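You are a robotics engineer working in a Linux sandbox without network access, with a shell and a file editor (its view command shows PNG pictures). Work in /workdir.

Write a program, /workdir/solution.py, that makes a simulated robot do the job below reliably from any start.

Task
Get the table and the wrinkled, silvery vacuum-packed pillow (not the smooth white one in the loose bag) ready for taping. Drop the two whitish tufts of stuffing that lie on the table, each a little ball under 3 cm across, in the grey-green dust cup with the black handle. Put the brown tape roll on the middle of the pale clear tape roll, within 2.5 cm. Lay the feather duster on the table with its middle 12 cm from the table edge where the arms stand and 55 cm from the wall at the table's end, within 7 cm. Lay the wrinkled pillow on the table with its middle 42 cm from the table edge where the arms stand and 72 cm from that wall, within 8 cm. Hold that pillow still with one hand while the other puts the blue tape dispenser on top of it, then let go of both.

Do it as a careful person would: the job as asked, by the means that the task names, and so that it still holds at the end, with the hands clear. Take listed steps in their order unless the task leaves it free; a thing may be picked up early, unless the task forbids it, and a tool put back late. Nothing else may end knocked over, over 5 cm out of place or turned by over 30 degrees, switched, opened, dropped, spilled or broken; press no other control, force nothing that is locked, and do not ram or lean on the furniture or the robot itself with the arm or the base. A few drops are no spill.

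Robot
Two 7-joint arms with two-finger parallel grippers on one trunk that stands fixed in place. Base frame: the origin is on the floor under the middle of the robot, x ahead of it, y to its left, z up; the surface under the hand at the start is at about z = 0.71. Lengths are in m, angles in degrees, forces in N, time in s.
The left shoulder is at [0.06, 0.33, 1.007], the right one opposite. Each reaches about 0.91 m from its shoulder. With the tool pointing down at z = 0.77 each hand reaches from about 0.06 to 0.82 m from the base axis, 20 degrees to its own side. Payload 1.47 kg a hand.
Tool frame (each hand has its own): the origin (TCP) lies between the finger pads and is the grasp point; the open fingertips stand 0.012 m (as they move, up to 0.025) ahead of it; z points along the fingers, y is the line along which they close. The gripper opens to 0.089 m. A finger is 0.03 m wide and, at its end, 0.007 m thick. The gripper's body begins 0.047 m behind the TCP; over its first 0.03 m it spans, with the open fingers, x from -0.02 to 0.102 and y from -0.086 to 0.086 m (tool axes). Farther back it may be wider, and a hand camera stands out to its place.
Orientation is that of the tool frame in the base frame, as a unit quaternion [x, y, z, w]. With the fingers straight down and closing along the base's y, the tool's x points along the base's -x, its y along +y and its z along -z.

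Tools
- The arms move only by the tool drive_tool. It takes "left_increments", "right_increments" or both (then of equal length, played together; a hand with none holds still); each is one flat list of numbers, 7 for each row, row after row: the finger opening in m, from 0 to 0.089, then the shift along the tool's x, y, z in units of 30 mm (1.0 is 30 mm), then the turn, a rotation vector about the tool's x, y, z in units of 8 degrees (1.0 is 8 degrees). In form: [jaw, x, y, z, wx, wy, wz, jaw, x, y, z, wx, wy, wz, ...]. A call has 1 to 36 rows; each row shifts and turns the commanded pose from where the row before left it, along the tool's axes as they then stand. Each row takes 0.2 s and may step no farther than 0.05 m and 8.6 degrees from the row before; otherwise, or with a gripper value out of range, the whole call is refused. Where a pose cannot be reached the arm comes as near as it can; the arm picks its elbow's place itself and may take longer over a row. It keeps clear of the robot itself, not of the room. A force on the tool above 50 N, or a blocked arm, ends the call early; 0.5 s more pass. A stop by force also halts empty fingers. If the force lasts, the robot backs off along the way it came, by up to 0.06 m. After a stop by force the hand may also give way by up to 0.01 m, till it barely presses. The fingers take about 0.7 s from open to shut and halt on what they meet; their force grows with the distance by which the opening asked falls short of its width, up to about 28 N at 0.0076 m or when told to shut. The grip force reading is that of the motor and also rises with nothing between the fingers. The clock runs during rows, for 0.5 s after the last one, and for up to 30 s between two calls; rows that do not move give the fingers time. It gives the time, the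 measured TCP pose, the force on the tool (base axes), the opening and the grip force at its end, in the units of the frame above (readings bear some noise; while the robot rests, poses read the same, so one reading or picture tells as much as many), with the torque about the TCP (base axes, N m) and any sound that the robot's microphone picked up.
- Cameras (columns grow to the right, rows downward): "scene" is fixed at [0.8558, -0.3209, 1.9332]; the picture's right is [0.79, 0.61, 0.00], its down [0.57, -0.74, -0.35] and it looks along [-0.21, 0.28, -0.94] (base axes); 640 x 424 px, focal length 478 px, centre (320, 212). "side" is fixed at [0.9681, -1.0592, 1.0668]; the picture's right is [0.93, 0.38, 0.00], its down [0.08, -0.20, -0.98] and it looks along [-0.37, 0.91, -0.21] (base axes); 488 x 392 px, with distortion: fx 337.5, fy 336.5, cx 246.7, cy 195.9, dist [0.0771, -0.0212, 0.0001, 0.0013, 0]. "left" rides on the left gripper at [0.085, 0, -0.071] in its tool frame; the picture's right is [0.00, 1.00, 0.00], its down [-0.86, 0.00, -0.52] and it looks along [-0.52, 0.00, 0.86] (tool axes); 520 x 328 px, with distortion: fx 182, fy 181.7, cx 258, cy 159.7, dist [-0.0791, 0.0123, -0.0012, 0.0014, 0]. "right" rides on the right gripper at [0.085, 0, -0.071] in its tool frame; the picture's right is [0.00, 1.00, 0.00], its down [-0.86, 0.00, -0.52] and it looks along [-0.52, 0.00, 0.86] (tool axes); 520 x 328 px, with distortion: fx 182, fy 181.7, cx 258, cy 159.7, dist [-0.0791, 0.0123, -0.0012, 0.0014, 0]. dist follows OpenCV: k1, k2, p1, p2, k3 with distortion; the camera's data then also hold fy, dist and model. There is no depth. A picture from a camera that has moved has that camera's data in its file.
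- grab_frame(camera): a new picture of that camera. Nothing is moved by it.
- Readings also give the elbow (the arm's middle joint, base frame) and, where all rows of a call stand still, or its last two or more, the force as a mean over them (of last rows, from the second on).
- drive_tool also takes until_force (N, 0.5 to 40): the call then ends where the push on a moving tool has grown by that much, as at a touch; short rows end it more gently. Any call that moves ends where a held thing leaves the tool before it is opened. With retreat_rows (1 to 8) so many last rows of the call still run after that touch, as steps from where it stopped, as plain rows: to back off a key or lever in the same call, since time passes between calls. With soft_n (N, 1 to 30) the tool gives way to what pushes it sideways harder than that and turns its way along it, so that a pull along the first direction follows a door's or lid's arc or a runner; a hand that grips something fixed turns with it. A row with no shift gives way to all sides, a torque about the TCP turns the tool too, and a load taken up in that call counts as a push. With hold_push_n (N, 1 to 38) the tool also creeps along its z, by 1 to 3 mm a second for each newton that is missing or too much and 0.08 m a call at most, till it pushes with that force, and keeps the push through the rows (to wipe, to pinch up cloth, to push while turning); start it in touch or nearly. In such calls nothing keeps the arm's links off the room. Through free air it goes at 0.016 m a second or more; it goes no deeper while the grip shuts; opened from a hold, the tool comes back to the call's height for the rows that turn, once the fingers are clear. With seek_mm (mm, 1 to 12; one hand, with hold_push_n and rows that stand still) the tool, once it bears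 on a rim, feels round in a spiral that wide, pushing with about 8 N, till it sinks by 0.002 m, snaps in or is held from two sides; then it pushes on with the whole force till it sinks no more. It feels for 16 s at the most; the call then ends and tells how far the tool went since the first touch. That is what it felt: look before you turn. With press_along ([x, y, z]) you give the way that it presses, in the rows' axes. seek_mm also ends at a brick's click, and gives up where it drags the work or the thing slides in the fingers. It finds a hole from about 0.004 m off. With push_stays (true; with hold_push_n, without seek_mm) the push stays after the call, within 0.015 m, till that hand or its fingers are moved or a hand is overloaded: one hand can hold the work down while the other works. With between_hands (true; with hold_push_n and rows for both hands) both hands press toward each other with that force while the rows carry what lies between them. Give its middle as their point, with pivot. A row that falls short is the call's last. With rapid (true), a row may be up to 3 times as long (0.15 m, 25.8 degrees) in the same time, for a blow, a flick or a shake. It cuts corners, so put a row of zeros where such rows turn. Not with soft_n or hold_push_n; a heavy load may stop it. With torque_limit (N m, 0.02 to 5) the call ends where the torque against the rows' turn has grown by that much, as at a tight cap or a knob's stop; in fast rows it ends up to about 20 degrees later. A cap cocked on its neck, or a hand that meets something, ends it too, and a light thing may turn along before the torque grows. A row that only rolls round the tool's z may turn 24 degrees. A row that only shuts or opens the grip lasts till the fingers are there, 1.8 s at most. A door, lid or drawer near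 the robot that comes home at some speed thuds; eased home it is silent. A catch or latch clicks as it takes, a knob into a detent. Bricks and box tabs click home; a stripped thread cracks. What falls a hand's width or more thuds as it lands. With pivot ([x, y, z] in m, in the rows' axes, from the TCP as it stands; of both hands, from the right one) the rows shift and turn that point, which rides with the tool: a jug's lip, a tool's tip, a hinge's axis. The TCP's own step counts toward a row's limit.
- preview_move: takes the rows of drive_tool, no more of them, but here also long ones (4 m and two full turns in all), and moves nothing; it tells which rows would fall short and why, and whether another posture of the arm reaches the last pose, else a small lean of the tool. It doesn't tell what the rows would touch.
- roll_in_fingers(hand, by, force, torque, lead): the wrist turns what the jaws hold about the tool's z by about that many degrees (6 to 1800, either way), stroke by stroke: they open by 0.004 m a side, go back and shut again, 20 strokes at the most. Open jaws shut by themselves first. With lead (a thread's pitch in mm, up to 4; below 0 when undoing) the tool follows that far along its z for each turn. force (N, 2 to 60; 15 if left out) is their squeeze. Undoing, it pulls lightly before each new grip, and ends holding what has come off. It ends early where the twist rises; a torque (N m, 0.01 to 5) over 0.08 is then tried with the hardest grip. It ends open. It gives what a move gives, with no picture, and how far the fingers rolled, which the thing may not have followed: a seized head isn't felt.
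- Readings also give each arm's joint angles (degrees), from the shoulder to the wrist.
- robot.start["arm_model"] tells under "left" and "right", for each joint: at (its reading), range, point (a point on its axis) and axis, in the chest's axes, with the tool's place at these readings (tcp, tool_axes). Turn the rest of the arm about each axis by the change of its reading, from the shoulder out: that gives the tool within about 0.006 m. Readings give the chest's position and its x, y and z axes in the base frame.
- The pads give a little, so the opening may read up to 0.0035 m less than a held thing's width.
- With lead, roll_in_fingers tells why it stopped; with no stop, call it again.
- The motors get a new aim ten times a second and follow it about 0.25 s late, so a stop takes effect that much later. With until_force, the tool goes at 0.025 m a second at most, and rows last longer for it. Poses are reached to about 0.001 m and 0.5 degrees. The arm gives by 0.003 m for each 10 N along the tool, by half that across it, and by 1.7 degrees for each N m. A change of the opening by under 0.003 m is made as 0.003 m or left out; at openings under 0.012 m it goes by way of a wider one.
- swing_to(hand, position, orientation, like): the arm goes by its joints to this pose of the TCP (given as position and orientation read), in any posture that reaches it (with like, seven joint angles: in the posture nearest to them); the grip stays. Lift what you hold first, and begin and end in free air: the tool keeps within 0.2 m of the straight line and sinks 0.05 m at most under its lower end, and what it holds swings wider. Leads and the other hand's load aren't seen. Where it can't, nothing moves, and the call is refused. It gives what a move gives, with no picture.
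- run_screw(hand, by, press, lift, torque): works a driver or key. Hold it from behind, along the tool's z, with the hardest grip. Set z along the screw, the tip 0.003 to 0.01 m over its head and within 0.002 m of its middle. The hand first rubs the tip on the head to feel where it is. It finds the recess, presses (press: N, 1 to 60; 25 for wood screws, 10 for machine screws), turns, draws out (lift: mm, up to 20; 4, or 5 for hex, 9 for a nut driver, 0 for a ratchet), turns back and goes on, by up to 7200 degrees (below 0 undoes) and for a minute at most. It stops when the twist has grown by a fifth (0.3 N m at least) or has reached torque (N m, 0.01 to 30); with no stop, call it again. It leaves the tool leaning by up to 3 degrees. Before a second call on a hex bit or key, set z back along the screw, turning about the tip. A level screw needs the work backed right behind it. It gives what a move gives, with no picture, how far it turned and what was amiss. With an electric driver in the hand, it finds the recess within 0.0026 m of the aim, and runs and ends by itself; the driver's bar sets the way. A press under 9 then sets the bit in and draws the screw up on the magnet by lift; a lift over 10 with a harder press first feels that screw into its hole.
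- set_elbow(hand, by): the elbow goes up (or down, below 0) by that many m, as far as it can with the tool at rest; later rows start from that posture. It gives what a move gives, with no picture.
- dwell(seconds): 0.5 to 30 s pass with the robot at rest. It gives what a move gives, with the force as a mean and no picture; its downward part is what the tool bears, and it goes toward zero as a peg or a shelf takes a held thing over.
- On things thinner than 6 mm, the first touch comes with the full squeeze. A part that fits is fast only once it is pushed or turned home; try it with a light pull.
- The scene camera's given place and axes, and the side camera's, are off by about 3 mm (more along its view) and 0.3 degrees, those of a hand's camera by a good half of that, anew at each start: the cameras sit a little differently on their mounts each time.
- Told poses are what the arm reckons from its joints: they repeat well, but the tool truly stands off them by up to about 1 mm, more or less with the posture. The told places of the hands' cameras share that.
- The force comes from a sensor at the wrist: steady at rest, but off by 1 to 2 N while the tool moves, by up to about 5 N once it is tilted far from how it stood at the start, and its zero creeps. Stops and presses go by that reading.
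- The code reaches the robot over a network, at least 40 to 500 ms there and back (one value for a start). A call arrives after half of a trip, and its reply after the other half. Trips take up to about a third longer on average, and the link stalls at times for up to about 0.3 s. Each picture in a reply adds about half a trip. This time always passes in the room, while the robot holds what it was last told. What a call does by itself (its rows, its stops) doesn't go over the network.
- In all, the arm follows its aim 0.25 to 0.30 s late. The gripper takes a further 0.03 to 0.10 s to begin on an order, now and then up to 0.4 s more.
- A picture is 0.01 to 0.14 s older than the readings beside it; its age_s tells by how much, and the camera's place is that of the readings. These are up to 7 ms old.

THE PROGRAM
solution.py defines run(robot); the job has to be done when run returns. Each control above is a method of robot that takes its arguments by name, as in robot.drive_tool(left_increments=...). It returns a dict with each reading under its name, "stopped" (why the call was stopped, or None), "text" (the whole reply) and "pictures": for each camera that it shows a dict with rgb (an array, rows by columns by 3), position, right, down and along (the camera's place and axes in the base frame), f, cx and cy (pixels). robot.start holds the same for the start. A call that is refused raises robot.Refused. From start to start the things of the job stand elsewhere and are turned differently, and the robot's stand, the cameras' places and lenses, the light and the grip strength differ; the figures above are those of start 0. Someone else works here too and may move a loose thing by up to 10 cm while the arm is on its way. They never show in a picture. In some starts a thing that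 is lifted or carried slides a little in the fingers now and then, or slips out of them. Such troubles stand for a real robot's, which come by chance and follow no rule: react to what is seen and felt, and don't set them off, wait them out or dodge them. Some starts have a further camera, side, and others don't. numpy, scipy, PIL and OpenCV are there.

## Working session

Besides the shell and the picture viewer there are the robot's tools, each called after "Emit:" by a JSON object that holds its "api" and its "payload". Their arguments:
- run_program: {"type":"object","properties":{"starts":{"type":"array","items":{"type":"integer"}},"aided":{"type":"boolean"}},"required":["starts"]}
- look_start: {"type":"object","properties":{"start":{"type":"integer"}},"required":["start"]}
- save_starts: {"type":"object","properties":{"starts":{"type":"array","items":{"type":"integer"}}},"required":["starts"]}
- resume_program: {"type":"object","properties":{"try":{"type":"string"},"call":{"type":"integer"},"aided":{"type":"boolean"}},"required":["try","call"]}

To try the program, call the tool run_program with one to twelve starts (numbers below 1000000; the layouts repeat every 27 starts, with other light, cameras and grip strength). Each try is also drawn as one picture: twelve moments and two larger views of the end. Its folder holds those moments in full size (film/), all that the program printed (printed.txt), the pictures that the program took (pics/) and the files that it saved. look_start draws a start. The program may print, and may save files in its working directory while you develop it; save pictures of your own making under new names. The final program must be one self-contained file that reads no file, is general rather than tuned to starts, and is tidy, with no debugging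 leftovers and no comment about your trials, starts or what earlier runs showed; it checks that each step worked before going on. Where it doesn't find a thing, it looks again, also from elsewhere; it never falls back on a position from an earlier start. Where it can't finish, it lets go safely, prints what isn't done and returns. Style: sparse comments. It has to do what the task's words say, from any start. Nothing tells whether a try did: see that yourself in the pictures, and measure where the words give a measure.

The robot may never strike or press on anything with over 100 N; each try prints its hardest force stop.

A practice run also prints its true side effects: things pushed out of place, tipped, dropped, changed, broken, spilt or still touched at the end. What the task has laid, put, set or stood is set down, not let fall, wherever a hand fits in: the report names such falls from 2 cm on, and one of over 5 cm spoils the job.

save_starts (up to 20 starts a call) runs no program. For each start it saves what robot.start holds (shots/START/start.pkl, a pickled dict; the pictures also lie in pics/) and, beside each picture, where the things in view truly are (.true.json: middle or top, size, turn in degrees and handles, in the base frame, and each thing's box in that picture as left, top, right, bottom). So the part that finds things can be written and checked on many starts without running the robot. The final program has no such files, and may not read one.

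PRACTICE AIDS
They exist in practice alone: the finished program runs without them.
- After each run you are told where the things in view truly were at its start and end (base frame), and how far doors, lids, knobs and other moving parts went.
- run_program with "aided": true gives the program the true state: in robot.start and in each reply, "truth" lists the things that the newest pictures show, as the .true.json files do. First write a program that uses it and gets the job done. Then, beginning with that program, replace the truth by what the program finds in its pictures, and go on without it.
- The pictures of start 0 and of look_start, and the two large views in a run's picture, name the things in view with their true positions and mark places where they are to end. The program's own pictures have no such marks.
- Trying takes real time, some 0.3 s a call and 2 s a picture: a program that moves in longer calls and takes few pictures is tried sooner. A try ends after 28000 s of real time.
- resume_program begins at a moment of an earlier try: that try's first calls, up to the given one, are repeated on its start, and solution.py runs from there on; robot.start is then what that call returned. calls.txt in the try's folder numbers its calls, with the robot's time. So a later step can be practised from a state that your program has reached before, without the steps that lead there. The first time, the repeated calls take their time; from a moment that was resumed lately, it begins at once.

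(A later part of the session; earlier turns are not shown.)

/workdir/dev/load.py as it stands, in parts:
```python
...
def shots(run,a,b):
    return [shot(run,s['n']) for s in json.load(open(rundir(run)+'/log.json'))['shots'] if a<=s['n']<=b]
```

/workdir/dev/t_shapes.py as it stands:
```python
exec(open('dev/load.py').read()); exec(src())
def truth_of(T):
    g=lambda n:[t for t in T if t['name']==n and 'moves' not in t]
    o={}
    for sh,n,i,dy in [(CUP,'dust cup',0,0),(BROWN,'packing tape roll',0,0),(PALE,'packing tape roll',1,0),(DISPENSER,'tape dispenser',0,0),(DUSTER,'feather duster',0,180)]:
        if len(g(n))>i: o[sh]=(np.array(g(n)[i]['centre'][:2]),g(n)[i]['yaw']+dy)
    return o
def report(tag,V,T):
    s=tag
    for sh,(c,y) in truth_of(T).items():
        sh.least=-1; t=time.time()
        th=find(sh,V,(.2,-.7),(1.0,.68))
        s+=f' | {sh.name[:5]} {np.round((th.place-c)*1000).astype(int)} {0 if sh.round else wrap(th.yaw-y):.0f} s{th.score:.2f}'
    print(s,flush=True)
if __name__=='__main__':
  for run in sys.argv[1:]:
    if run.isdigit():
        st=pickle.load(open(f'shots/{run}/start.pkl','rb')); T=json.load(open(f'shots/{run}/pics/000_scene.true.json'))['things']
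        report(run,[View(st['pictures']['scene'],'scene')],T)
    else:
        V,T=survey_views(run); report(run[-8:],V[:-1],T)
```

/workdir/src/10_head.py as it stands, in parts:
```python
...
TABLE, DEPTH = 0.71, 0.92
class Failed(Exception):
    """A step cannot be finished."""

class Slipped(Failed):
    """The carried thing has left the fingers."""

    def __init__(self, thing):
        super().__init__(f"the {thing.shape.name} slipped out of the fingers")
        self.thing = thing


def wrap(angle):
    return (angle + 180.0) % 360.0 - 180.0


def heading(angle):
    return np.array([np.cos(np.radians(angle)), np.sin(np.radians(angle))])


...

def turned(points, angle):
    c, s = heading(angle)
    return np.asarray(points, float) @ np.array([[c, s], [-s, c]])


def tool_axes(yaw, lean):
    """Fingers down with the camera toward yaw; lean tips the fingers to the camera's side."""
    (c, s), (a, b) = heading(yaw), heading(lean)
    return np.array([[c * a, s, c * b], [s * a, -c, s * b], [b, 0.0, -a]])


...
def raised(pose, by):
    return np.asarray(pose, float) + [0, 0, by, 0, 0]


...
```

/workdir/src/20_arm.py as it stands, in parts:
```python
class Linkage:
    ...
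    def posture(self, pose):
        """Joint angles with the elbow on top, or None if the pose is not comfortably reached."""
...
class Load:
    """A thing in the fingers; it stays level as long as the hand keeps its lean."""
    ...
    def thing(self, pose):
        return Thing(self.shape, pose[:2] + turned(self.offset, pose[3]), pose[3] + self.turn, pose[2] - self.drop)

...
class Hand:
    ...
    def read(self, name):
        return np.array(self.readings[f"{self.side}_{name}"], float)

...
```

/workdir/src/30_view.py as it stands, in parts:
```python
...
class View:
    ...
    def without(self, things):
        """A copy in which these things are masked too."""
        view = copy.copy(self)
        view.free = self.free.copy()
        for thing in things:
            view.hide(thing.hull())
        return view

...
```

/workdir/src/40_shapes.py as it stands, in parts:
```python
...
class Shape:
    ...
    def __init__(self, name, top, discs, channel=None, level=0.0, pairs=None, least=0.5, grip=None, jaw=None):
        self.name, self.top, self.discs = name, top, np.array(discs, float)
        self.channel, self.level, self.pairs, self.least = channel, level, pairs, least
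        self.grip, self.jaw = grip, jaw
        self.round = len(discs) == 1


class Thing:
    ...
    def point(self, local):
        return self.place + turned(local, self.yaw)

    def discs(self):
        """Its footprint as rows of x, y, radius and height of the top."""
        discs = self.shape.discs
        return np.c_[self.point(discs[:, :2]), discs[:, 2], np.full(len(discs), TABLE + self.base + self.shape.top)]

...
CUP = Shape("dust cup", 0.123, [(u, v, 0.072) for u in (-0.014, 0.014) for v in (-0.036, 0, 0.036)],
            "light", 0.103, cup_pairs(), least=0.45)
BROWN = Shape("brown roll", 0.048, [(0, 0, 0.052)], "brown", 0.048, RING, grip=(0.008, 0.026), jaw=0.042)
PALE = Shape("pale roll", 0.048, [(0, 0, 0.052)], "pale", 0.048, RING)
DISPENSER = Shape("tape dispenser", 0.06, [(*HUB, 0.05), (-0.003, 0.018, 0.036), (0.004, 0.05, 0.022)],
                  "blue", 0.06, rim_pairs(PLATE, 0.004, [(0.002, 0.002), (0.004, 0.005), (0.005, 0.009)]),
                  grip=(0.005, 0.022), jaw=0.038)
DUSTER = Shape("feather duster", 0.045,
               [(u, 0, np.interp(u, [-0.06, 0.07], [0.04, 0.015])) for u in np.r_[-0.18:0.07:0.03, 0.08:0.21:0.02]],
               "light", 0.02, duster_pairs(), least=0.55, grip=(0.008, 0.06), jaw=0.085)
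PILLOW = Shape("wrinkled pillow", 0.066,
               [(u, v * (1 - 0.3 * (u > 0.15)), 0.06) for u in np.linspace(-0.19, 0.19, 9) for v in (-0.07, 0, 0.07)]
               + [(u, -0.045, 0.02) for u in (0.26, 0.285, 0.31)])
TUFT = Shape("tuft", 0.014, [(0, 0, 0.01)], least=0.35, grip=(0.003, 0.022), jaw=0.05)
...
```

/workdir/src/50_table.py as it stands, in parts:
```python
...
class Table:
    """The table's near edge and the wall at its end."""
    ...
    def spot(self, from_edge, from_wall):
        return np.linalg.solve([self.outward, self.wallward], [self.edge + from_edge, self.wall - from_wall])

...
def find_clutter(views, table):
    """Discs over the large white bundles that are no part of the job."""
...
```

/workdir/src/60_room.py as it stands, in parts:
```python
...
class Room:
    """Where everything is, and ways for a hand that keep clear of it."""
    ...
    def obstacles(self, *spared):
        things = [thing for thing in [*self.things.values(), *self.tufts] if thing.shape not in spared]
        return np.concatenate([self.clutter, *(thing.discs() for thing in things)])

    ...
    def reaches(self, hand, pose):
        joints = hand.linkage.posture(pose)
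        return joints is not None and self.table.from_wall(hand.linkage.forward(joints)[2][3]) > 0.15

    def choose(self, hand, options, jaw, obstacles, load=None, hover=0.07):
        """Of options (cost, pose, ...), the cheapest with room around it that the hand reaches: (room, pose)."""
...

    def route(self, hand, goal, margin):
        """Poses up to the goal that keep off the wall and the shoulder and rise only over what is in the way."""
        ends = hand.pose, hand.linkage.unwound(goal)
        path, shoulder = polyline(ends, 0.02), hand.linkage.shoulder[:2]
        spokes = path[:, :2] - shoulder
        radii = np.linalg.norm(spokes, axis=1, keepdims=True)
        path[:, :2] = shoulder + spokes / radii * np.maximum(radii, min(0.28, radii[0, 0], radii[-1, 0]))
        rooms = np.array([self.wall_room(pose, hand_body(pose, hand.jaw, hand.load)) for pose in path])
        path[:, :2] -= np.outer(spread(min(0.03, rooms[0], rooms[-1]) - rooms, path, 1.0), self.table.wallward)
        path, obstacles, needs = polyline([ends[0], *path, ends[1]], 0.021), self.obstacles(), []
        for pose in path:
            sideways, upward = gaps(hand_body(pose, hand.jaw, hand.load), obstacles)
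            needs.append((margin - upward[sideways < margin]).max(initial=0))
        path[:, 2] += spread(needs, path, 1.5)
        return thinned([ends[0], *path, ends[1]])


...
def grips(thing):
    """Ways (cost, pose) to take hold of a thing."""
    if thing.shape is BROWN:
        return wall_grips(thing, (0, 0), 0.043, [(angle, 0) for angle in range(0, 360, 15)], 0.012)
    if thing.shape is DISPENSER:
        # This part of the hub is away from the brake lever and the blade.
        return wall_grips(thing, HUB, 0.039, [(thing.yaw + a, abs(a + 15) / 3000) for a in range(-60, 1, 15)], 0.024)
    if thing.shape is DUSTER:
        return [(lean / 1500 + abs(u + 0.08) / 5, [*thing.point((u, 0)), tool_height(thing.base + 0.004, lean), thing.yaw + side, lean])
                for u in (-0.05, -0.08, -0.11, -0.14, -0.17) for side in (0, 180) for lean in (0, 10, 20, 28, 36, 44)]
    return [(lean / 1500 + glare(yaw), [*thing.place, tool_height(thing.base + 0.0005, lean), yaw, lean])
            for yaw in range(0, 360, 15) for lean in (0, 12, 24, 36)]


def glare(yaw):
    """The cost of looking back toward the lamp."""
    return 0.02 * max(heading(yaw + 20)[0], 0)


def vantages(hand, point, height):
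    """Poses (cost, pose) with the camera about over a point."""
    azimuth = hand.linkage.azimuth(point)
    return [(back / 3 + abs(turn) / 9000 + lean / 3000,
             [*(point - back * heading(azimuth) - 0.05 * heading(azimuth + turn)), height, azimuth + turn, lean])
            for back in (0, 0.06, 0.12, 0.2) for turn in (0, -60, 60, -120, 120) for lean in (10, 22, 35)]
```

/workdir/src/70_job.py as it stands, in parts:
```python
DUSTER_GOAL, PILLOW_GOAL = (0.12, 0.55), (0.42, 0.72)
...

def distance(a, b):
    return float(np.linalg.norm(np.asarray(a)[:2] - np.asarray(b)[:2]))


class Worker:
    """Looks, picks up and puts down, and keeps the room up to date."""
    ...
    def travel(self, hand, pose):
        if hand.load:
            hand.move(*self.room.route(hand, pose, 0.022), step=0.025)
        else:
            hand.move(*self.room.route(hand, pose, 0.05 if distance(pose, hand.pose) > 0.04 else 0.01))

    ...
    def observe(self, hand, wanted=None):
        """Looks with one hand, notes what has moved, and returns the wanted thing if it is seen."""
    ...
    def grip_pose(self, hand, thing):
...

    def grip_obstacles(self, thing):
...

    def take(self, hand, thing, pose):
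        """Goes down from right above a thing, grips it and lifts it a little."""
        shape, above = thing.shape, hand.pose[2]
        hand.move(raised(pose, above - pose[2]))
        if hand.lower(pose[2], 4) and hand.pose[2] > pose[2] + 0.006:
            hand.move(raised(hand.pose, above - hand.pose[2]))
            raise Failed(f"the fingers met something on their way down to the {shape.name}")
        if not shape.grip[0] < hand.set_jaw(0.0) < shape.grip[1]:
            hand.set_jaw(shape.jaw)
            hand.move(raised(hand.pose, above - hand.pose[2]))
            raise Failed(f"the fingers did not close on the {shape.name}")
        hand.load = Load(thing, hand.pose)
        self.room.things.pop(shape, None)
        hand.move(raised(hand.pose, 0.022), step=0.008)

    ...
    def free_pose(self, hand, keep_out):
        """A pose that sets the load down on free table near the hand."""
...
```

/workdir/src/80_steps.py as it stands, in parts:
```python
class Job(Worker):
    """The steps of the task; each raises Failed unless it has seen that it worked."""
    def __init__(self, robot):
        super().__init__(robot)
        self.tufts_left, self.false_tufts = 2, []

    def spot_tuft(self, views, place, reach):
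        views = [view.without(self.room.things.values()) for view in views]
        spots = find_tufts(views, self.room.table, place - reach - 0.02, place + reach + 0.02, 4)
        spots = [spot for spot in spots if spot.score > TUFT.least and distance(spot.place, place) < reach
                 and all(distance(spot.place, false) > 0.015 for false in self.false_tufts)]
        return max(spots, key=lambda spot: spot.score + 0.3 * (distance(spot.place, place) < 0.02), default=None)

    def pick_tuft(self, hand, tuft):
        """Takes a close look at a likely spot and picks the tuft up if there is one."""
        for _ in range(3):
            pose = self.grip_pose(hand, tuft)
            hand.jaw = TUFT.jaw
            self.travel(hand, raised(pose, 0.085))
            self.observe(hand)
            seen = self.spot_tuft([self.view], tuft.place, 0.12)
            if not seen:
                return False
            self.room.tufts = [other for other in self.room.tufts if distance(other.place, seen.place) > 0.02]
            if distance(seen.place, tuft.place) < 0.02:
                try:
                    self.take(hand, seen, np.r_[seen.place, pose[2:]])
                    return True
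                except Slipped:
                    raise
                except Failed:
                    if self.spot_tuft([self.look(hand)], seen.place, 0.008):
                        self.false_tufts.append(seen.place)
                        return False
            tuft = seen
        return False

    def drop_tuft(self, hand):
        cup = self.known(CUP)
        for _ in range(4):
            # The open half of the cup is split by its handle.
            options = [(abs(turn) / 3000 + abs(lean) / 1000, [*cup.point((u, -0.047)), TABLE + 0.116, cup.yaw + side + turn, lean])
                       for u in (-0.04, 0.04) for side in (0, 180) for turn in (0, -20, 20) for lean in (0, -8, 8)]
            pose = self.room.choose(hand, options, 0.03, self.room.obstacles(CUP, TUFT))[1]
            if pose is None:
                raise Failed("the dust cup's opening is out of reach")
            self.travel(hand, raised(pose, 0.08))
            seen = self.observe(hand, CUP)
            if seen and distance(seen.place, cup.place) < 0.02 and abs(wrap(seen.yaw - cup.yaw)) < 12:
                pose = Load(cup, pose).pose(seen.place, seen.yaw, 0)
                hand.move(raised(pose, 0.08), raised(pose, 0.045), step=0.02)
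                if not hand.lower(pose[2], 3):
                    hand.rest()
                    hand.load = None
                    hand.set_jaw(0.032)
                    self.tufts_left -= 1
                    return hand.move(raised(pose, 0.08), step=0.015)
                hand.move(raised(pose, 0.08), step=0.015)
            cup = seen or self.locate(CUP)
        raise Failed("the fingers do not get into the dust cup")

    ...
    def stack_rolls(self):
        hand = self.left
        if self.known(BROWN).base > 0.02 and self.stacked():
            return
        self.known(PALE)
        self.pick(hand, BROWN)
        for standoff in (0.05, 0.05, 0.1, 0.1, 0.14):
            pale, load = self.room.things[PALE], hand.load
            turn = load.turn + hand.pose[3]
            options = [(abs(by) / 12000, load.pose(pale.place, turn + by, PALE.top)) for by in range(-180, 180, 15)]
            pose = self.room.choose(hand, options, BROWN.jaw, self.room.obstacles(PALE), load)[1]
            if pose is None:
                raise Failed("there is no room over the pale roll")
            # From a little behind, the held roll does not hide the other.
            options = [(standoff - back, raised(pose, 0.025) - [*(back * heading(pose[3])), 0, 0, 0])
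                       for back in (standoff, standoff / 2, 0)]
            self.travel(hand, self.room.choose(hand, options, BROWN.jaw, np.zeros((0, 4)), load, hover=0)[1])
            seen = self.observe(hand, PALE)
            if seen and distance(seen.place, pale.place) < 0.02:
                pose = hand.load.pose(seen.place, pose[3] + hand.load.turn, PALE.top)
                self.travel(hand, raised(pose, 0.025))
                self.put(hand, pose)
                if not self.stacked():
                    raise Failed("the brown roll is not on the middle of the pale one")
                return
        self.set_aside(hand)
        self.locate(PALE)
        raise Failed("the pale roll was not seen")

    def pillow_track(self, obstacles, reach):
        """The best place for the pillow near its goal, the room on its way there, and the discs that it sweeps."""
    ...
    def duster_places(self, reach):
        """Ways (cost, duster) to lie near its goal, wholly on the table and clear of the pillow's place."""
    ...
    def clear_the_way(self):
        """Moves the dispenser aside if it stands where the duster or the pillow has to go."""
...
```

```bash
cd /workdir && python3 - <<'E'
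def sub(f,*pairs):
    s=open(f).read()
    for a,b in zip(pairs[::2],pairs[1::2]):
        assert s.count(a)==1,(f,a,s.count(a)); s=s.replace(a,b)
    open(f,'w').write(s)
open('dev/sub.py','w').write('''def sub(f,*pairs):
    f='/workdir/src/'+f if '/' not in f else f
    s=open(f).read()
    for a,b in zip(pairs[::2],pairs[1::2]):
        assert s.count(a)==1,(f,a,s.count(a)); s=s.replace(a,b)
    open(f,'w').write(s)
def swap(f,start,end,new):
    f='/workdir/src/'+f if '/' not in f else f
    s=open(f).read(); a=s.index(start); b=s.index(end,a) if end else len(s)
    open(f,'w').write(s[:a]+new+s[b:])
''')
exec(open('dev/sub.py').read())
sub('40_shapes.py','''self.name, self.top, self.discs = name, top, np.array(discs, float)''','''self.name, self.top = name, top
        self.discs = np.array([(*disc, top)[:4] for disc in discs], float)''',
'''np.full(len(discs), TABLE + self.base + self.shape.top)]''','''TABLE + self.base + discs[:, 3]]''',
'''[(u, -0.045, 0.02) for u in (0.26, 0.285, 0.31)]''','''[(u, -0.044, 0.016, 0.03) for u in (0.26, 0.28, 0.3, 0.32)]''')
sub('60_room.py','''        joints = hand.linkage.posture(pose)
        return''','''        joints = hand.linkage.posture(pose) if distance(pose, hand.linkage.shoulder) > 0.2 else None
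        return''',
'''    def route(self''','''    def lookout(self, hand, pose, lift, back):
        """A pose over the given one, drawn back so that the camera sees past the fingers if there is room."""
        options = [(1 - share + 5 * more, raised(pose, lift + more) - [*(share * back * heading(pose[3])), 0, 0, 0])
                   for share in (1, 0.6, 0.3, 0) for more in (0, 0.04, 0.08)]
        chosen = self.choose(hand, options, hand.jaw, self.obstacles(), hand.load, hover=0)[1]
        return raised(pose, lift) if chosen is None else chosen

    def route(self''',
'''for back in (0, 0.06, 0.12, 0.2) for turn''','''for back in (0, 0.06, 0.12, 0.2, -0.07, -0.14) for turn''',
'''[(back / 3 + abs(turn)''','''[(abs(back) / 3 + abs(turn)''',
'''[(lean / 1500 + glare(yaw), [*thing.place''','''[(lean / 1000 + abs(wrap(yaw - 20)) / 20000, [*thing.place''',
'''lean / 1500 + abs(u + 0.08) / 5,''','''lean / 2500 + abs(u + 0.06) / 2,''',
'''for u in (-0.05, -0.08, -0.11, -0.14, -0.17) for side''','''for u in np.arange(-0.04, -0.18, -0.02) for side''')
swap('60_room.py','def glare','def vantages','')
sub('70_job.py','''def distance(a, b):
    return float(np.linalg.norm(np.asarray(a)[:2] - np.asarray(b)[:2]))


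''','')
sub('10_head.py','''def turned(''','''def distance(a, b):
    return float(np.linalg.norm(np.asarray(a)[:2] - np.asarray(b)[:2]))


def turned(''')
swap('80_steps.py','    def pick_tuft','    def drop_tuft','''    def pick_tuft(self, hand, tuft):
        """Takes a close look at a likely spot and picks the tuft up if there is one."""
        hand.jaw = TUFT.jaw
        for _ in range(4):
            pose = self.room.choose(hand, grips(tuft), TUFT.jaw, self.grip_obstacles(tuft))[1]
            if pose is None:
                return False
            # Seen from right above, a tuft is clear of the lamps' reflections.
            self.travel(hand, self.room.lookout(hand, pose, 0.09, 0.075 - pose[4] / 700))
            self.observe(hand)
            seen = self.spot_tuft([self.view], tuft.place, 0.12)
            if not seen:
                return False
            self.room.tufts = [other for other in self.room.tufts if distance(other.place, seen.place) > 0.02]
            if distance(seen.place, tuft.place) < 0.02:
                pose[:2] = seen.place
                self.travel(hand, raised(pose, 0.04))
                try:
                    self.take(hand, seen, pose)
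                    return True
                except Missed:
                    self.missed.append(seen.place)
            tuft = seen
        return False

''')
sub('80_steps.py','self.tufts_left, self.false_tufts = 2, []','self.tufts_left, self.missed = 2, []',
'''and all(distance(spot.place, false) > 0.015 for false in self.false_tufts)]''','''and sum(distance(spot.place, miss) < 0.01 for miss in self.missed) < 2]''',
'''            # From a little behind, the held roll does not hide the other.
            options = [(standoff - back, raised(pose, 0.025) - [*(back * heading(pose[3])), 0, 0, 0])
                       for back in (standoff, standoff / 2, 0)]
            self.travel(hand, self.room.choose(hand, options, BROWN.jaw, np.zeros((0, 4)), load, hover=0)[1])
''','''            self.travel(hand, self.room.lookout(hand, pose, 0.025, standoff))
''')
sub('10_head.py','class Slipped(','''class Missed(Failed):
    """The fingers did not get hold of a thing."""


class Slipped(''')
sub('70_job.py','raise Failed(f"the fingers met','raise Missed(f"the fingers met','raise Failed(f"the fingers did not close','raise Missed(f"the fingers did not close')
E
cat > dev/t_plan.py <<'E'
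exec(open('dev/t_shapes.py').read().split("if __name__")[0])
import os
if not os.path.exists('dev/clutter.npy'):
    V=shots('011_start2',0,49); T=json.load(open('runs/011_start2/log.json'))['truth']
    W=[v.without([Thing(sh,c,y) for sh,(c,y) in truth_of(T).items()]+[Thing(PILLOW,(.82,.041),100)]) for v in V]
    np.save('dev/clutter.npy',find_clutter(W,Table(W))-[0,.7,0,0])
CL=np.load('dev/clutter.npy')
class Fake: pass
def world(s):
    st=pickle.load(open(f'shots/{s}/start.pkl','rb')); T=[]
    for f in sorted(glob.glob(f'shots/{s}/pics/*.true.json')):
        t=json.load(open(f))['things']
        if len(t)>len(T): T=t
    r=Fake(); r.start=st; job=Job(r)
    wall=[t for t in T if t['name']=='packing table'][0]['centre'][1]+.807
    tb=Table.__new__(Table); tb.outward,tb.edge,tb.wallward,tb.wall=np.array([1.,0]),.182,np.array([0,1.]),wall
    th={sh:Thing(sh,c,y) for sh,(c,y) in truth_of(T).items()}; th[PILLOW]=Thing(PILLOW,(.825,wall-.659),100)
    job.room=Room(tb,CL+[0,wall,0,0],th)
    return job,[Thing(TUFT,t['centre'][:2]) for t in T if t['name']=='stuffing tuft'],wall
if __name__=='__main__':
  for s in range(27):
    job,tufts,wall=world(s); room=job.room; th=room.things; L,R=job.left,job.right; o=f'{s:2} w{wall:.2f} '
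    def ch(tag,hand,opts,jaw,obs,load=None):
        global o
        r,p=room.choose(hand,opts,jaw,obs,load); o+=f'{tag} {r*1000:3.0f}'+(f'/{p[4]:<3.0f}' if p is not None else '/-- '); return p
    if len(th)<6: print(s,'incomplete'); continue
    for t in tufts: ch(' t',R,grips(t),.05,room.obstacles())
    cup=th[CUP]; ch(' cup',R,[(abs(turn)/3000+abs(lean)/1000,[*cup.point((u,-.047)),TABLE+.116,cup.yaw+side+turn,lean]) for u in(-.04,.04) for side in(0,180) for turn in(0,-20,20) for lean in(0,-8,8)],.03,room.obstacles(CUP))
    p=ch(' brown',L,grips(th[BROWN]),BROWN.jaw,room.obstacles(BROWN)); ld=Load(th.pop(BROWN),p)
    ch(' stack',L,[(0,ld.pose(th[PALE].place,y,.048)) for y in range(0,360,15)],BROWN.jaw,room.obstacles(PALE),ld)
    th[BROWN]=Thing(BROWN,th[PALE].place,0,.048)
    ch(' disp',L,grips(th[DISPENSER]),DISPENSER.jaw,room.obstacles(DISPENSER))
    moved=[]
    def pick(hand,shape):
        pose=job.grip_pose(hand,th[shape]); hand.load=Load(th.pop(shape),pose); hand.aim=(pose[:3],tool_axes(*pose[3:]))
    def aside(hand,keep):
        global o
        p=job.free_pose(hand,keep); th[DISPENSER]=hand.load.thing(p); o+=f' ASIDE{np.round(th[DISPENSER].place-[0,wall],2)}'; hand.load=None
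    job.pick,job.set_aside=pick,aside
    job.clear_the_way()
    p=ch(' duster',L,grips(th[DUSTER]),DUSTER.jaw,room.obstacles(DUSTER)); ld=Load(th.pop(DUSTER),p); o+=f'u{-ld.offset[0]:.2f}'
    p=ch(' lay',L,[(c,ld.pose(d.place,d.yaw,0)) for c,d in job.duster_places(.051)],DUSTER.jaw,room.obstacles(),ld)
    d=th[DUSTER]=ld.thing(p); o+=f'off{distance(d.place,room.table.spot(*DUSTER_GOAL))*1000:.0f} y{wrap(d.yaw):.0f}'
    pl,r,_=job.pillow_track(room.obstacles(PILLOW),.05); o+=f' pillow {r*1000:.0f} off{distance(pl,room.table.spot(*PILLOW_GOAL))*1000:.0f}'
    th[PILLOW].place=pl
    ch(' disp',L,grips(th[DISPENSER]),DISPENSER.jaw,room.obstacles(DISPENSER))
    print(o,flush=True)
E
time python3 dev/t_plan.py
```

```text
 0 w0.60  t  38/0   t  40/0   cup 238/0   brown  40/0   stack 105/0   disp 162/0   duster  35/28 u-0.06 lay   9/28 off40 y-80 pillow 26 off14 disp  31/0  
 1 w0.70  t 134/0   t 103/0   cup  52/0   brown  38/0   stack  73/0   disp  82/0   duster  35/28 u-0.06 lay  35/28 off0 y-90 pillow 83 off0 disp  74/0  
 2 w0.70  t 104/0   t  33/24  cup 168/0   brown  32/0   stack 112/0   disp 125/0   ASIDE[ 0.57 -0.25] duster  35/28 u-0.06 lay  73/28 off0 y-90 pillow 67 off0 disp  67/0  
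 3 w0.70  t  42/0   t  77/0   cup 115/0   brown  40/0   stack  47/0   disp  73/-10 duster  35/28 u-0.06 lay  29/28 off40 y60 pillow 60 off0 disp  36/-10
 4 w0.60  t  43/0   t  64/0   cup 168/0   brown  50/0   stack 172/0   disp  36/0   duster  35/28 u-0.06 lay  54/28 off0 y-90 pillow 42 off0 disp  69/0  
 5 w0.60  t 144/0   t  41/0   cup 198/0   brown  38/0   stack 173/0   disp  31/0   ASIDE[ 0.5  -0.32] duster  35/28 u-0.06 lay  53/28 off0 y-90 pillow 26 off36 disp  36/0  
 6 w0.70  t  39/0   t  47/0   cup 105/0   brown  46/0   stack  80/0   disp 173/0   duster  35/28 u-0.06 lay  28/28 off45 y-90 pillow 54 off0 disp  31/0  
 7 w0.65  t 182/0   t  42/0   cup 117/0   brown  38/0   stack 119/0   disp  52/0   duster  35/28 u-0.06 lay  52/28 off0 y-90 pillow 25 off20 disp  80/0  
 8 w0.60  t  68/0   t  64/0   cup 164/0   brown  25/0   stack  73/0   disp 111/0   duster  35/28 u-0.06 lay  94/28 off0 y-90 pillow 54 off0 disp  81/0  
 9 w0.65  t 137/0   t  50/0   cup 176/0   brown  58/0   stack  71/0   disp  45/0   ASIDE[ 0.5  -0.31] duster  35/28 u-0.06 lay  85/28 off0 y-90 pillow 63 off0 disp  87/0  
10 w0.60  t 161/0   t  46/0   cup 200/0   brown  76/0   stack  31/0   disp 139/0   duster  35/28 u-0.06 lay  12/28 off45 y-80 pillow 67 off0 disp  52/0  
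11 w0.70  t   4/0   t 146/0   cup 253/0   brown  30/0   stack 101/0   disp  88/0   ASIDE[ 0.48 -0.32] duster  35/28 u-0.06 lay 101/28 off0 y-90 pillow 36 off0 disp  55/0  
12 w0.70  t 103/0   t  77/0   cup 204/0   brown  58/0   stack  44/0   disp 105/0   duster  35/28 u-0.06 lay  47/28 off25 y60 pillow 76 off0 disp  42/0  
13 w0.60  t  40/0   t  32/0   cup 281/0   brown  29/0   stack  73/0   disp  41/0   ASIDE[ 0.58 -0.27] duster  35/28 u-0.06 lay  32/28 off0 y-90 pillow 47 off0 disp  26/0  
14 w0.70  t  83/0   t  10/0   cup 195/0   brown  53/0   stack  70/0   disp  78/0   duster  35/28 u-0.06 lay  85/28 off0 y-90 pillow 26 off10 disp  34/0  
15 w0.60  t 174/0   t  42/0   cup 183/0   brown  39/0   stack 102/0   disp 109/0   duster  35/28 u-0.06 lay 101/28 off0 y-90 pillow 29 off0 disp  67/0  
16 w0.70  t  68/0   t  18/0   cup 207/0   brown  34/0   stack 131/0   disp  85/0   duster  35/28 u-0.06 lay  52/28 off0 y-90 pillow 27 off20 disp  89/0  
17 w0.60  t 153/0   t  54/0   cup 155/0   brown 125/0   stack  64/0   disp -1000/--  duster  35/28 u-0.06 lay  62/28 off25 y60 pillow 73 off0 disp -1000/-- 
18 w0.60  t  30/0   t 101/0   cup 159/0   brown  46/0   stack 120/0   disp 134/0   ASIDE[ 0.47 -0.31] duster  35/28 u-0.06 lay  71/28 off0 y-90 pillow 62 off0 disp  74/0  
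19 w0.60  t  98/0   t  14/0   cup 207/0   brown  69/0   stack  65/0   disp  51/0   duster  35/28 u-0.06 lay  12/28 off50 y50 pillow 49 off0 disp  44/0  
20 w0.70  t 112/0   t  35/0   cup  60/0   brown  43/0   stack  65/0   disp 120/0   duster  35/28 u-0.06 lay  16/28 off45 y-60 pillow 35 off0 disp  21/0  
21 w0.65  t 123/0   t  84/0   cup 204/0   brown  40/0   stack  31/0   disp 124/0   duster  35/28 u-0.06 lay  29/28 off18 y-70 pillow 27 off0 disp  52/0  
22 w0.70  t  58/0   t  80/0   cup 210/0   brown  78/0   stack  65/0   disp  50/0   duster  35/28 u-0.06 lay  36/28 off25 y60 pillow 89 off0 disp  50/0  
23 w0.65  t  54/0   t 123/0   cup 192/0   brown  40/0   stack  57/0   disp  49/0   duster  35/28 u-0.06 lay  35/28 off40 y-70 pillow 26 off32 disp  49/0  
24 w0.60  t  85/0   t  42/0   cup 206/0   brown  65/0   stack 101/0   disp  31/0   ASIDE[ 0.5 -0.3] duster  35/28 u-0.06 lay  95/28 off0 y-90 pillow 41 off0 disp  46/0  
25 w0.70  t  37/0   t  68/0   cup 226/0   brown  40/0   stack  38/0   disp  86/0   duster  35/28 u-0.06 lay  36/28 off28 y60 pillow 54 off0 disp  52/0  
26 w0.60  t  31/0   t  50/0   cup 267/0   brown  40/0   stack 104/0   disp 149/0   ASIDE[ 0.46 -0.36] duster  35/28 u-0.06 lay  55/28 off0 y-90 pillow 71 off0 disp  52/0  
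real	0m29.760s
user	0m29.397s
sys	0m0.279s
```

```bash
cd /workdir; ls; ls src dev runs; wc -l src/*.py
```

```text
dev
pics
runs
shots
solution.py
src
start0
view
dev:
build.sh
clutter.npy
e1.py
e2.py
e3.py
e4.py
e5.py
e6.py
explib.py
load.py
montage.py
pic.py
show.py
sub.py
survey_exp.py
t_fing.py
t_gain.py
t_ortho.py
t_perview.py
t_plan.py
t_shapes.py
t_stereo.py
t_table.py
t_tuft.py
t_tuftview.py
t_warm.py
trace.py
vis.py

runs:
003_start16
004_start0
005_start0
006_start0
007_start0
008_start27
009_start1
009_start5
010_start15
010_start17
010_start18
010_start2
010_start24
010_start25
010_start28
010_start3
010_start36
010_start37
011_start2
012_start2

src:
10_head.py
20_arm.py
30_view.py
40_shapes.py
50_table.py
60_room.py
70_job.py
80_steps.py
  102 src/10_head.py
  204 src/20_arm.py
  138 src/30_view.py
  165 src/40_shapes.py
  107 src/50_table.py
  132 src/60_room.py
  267 src/70_job.py
  280 src/80_steps.py
 1395 total
```

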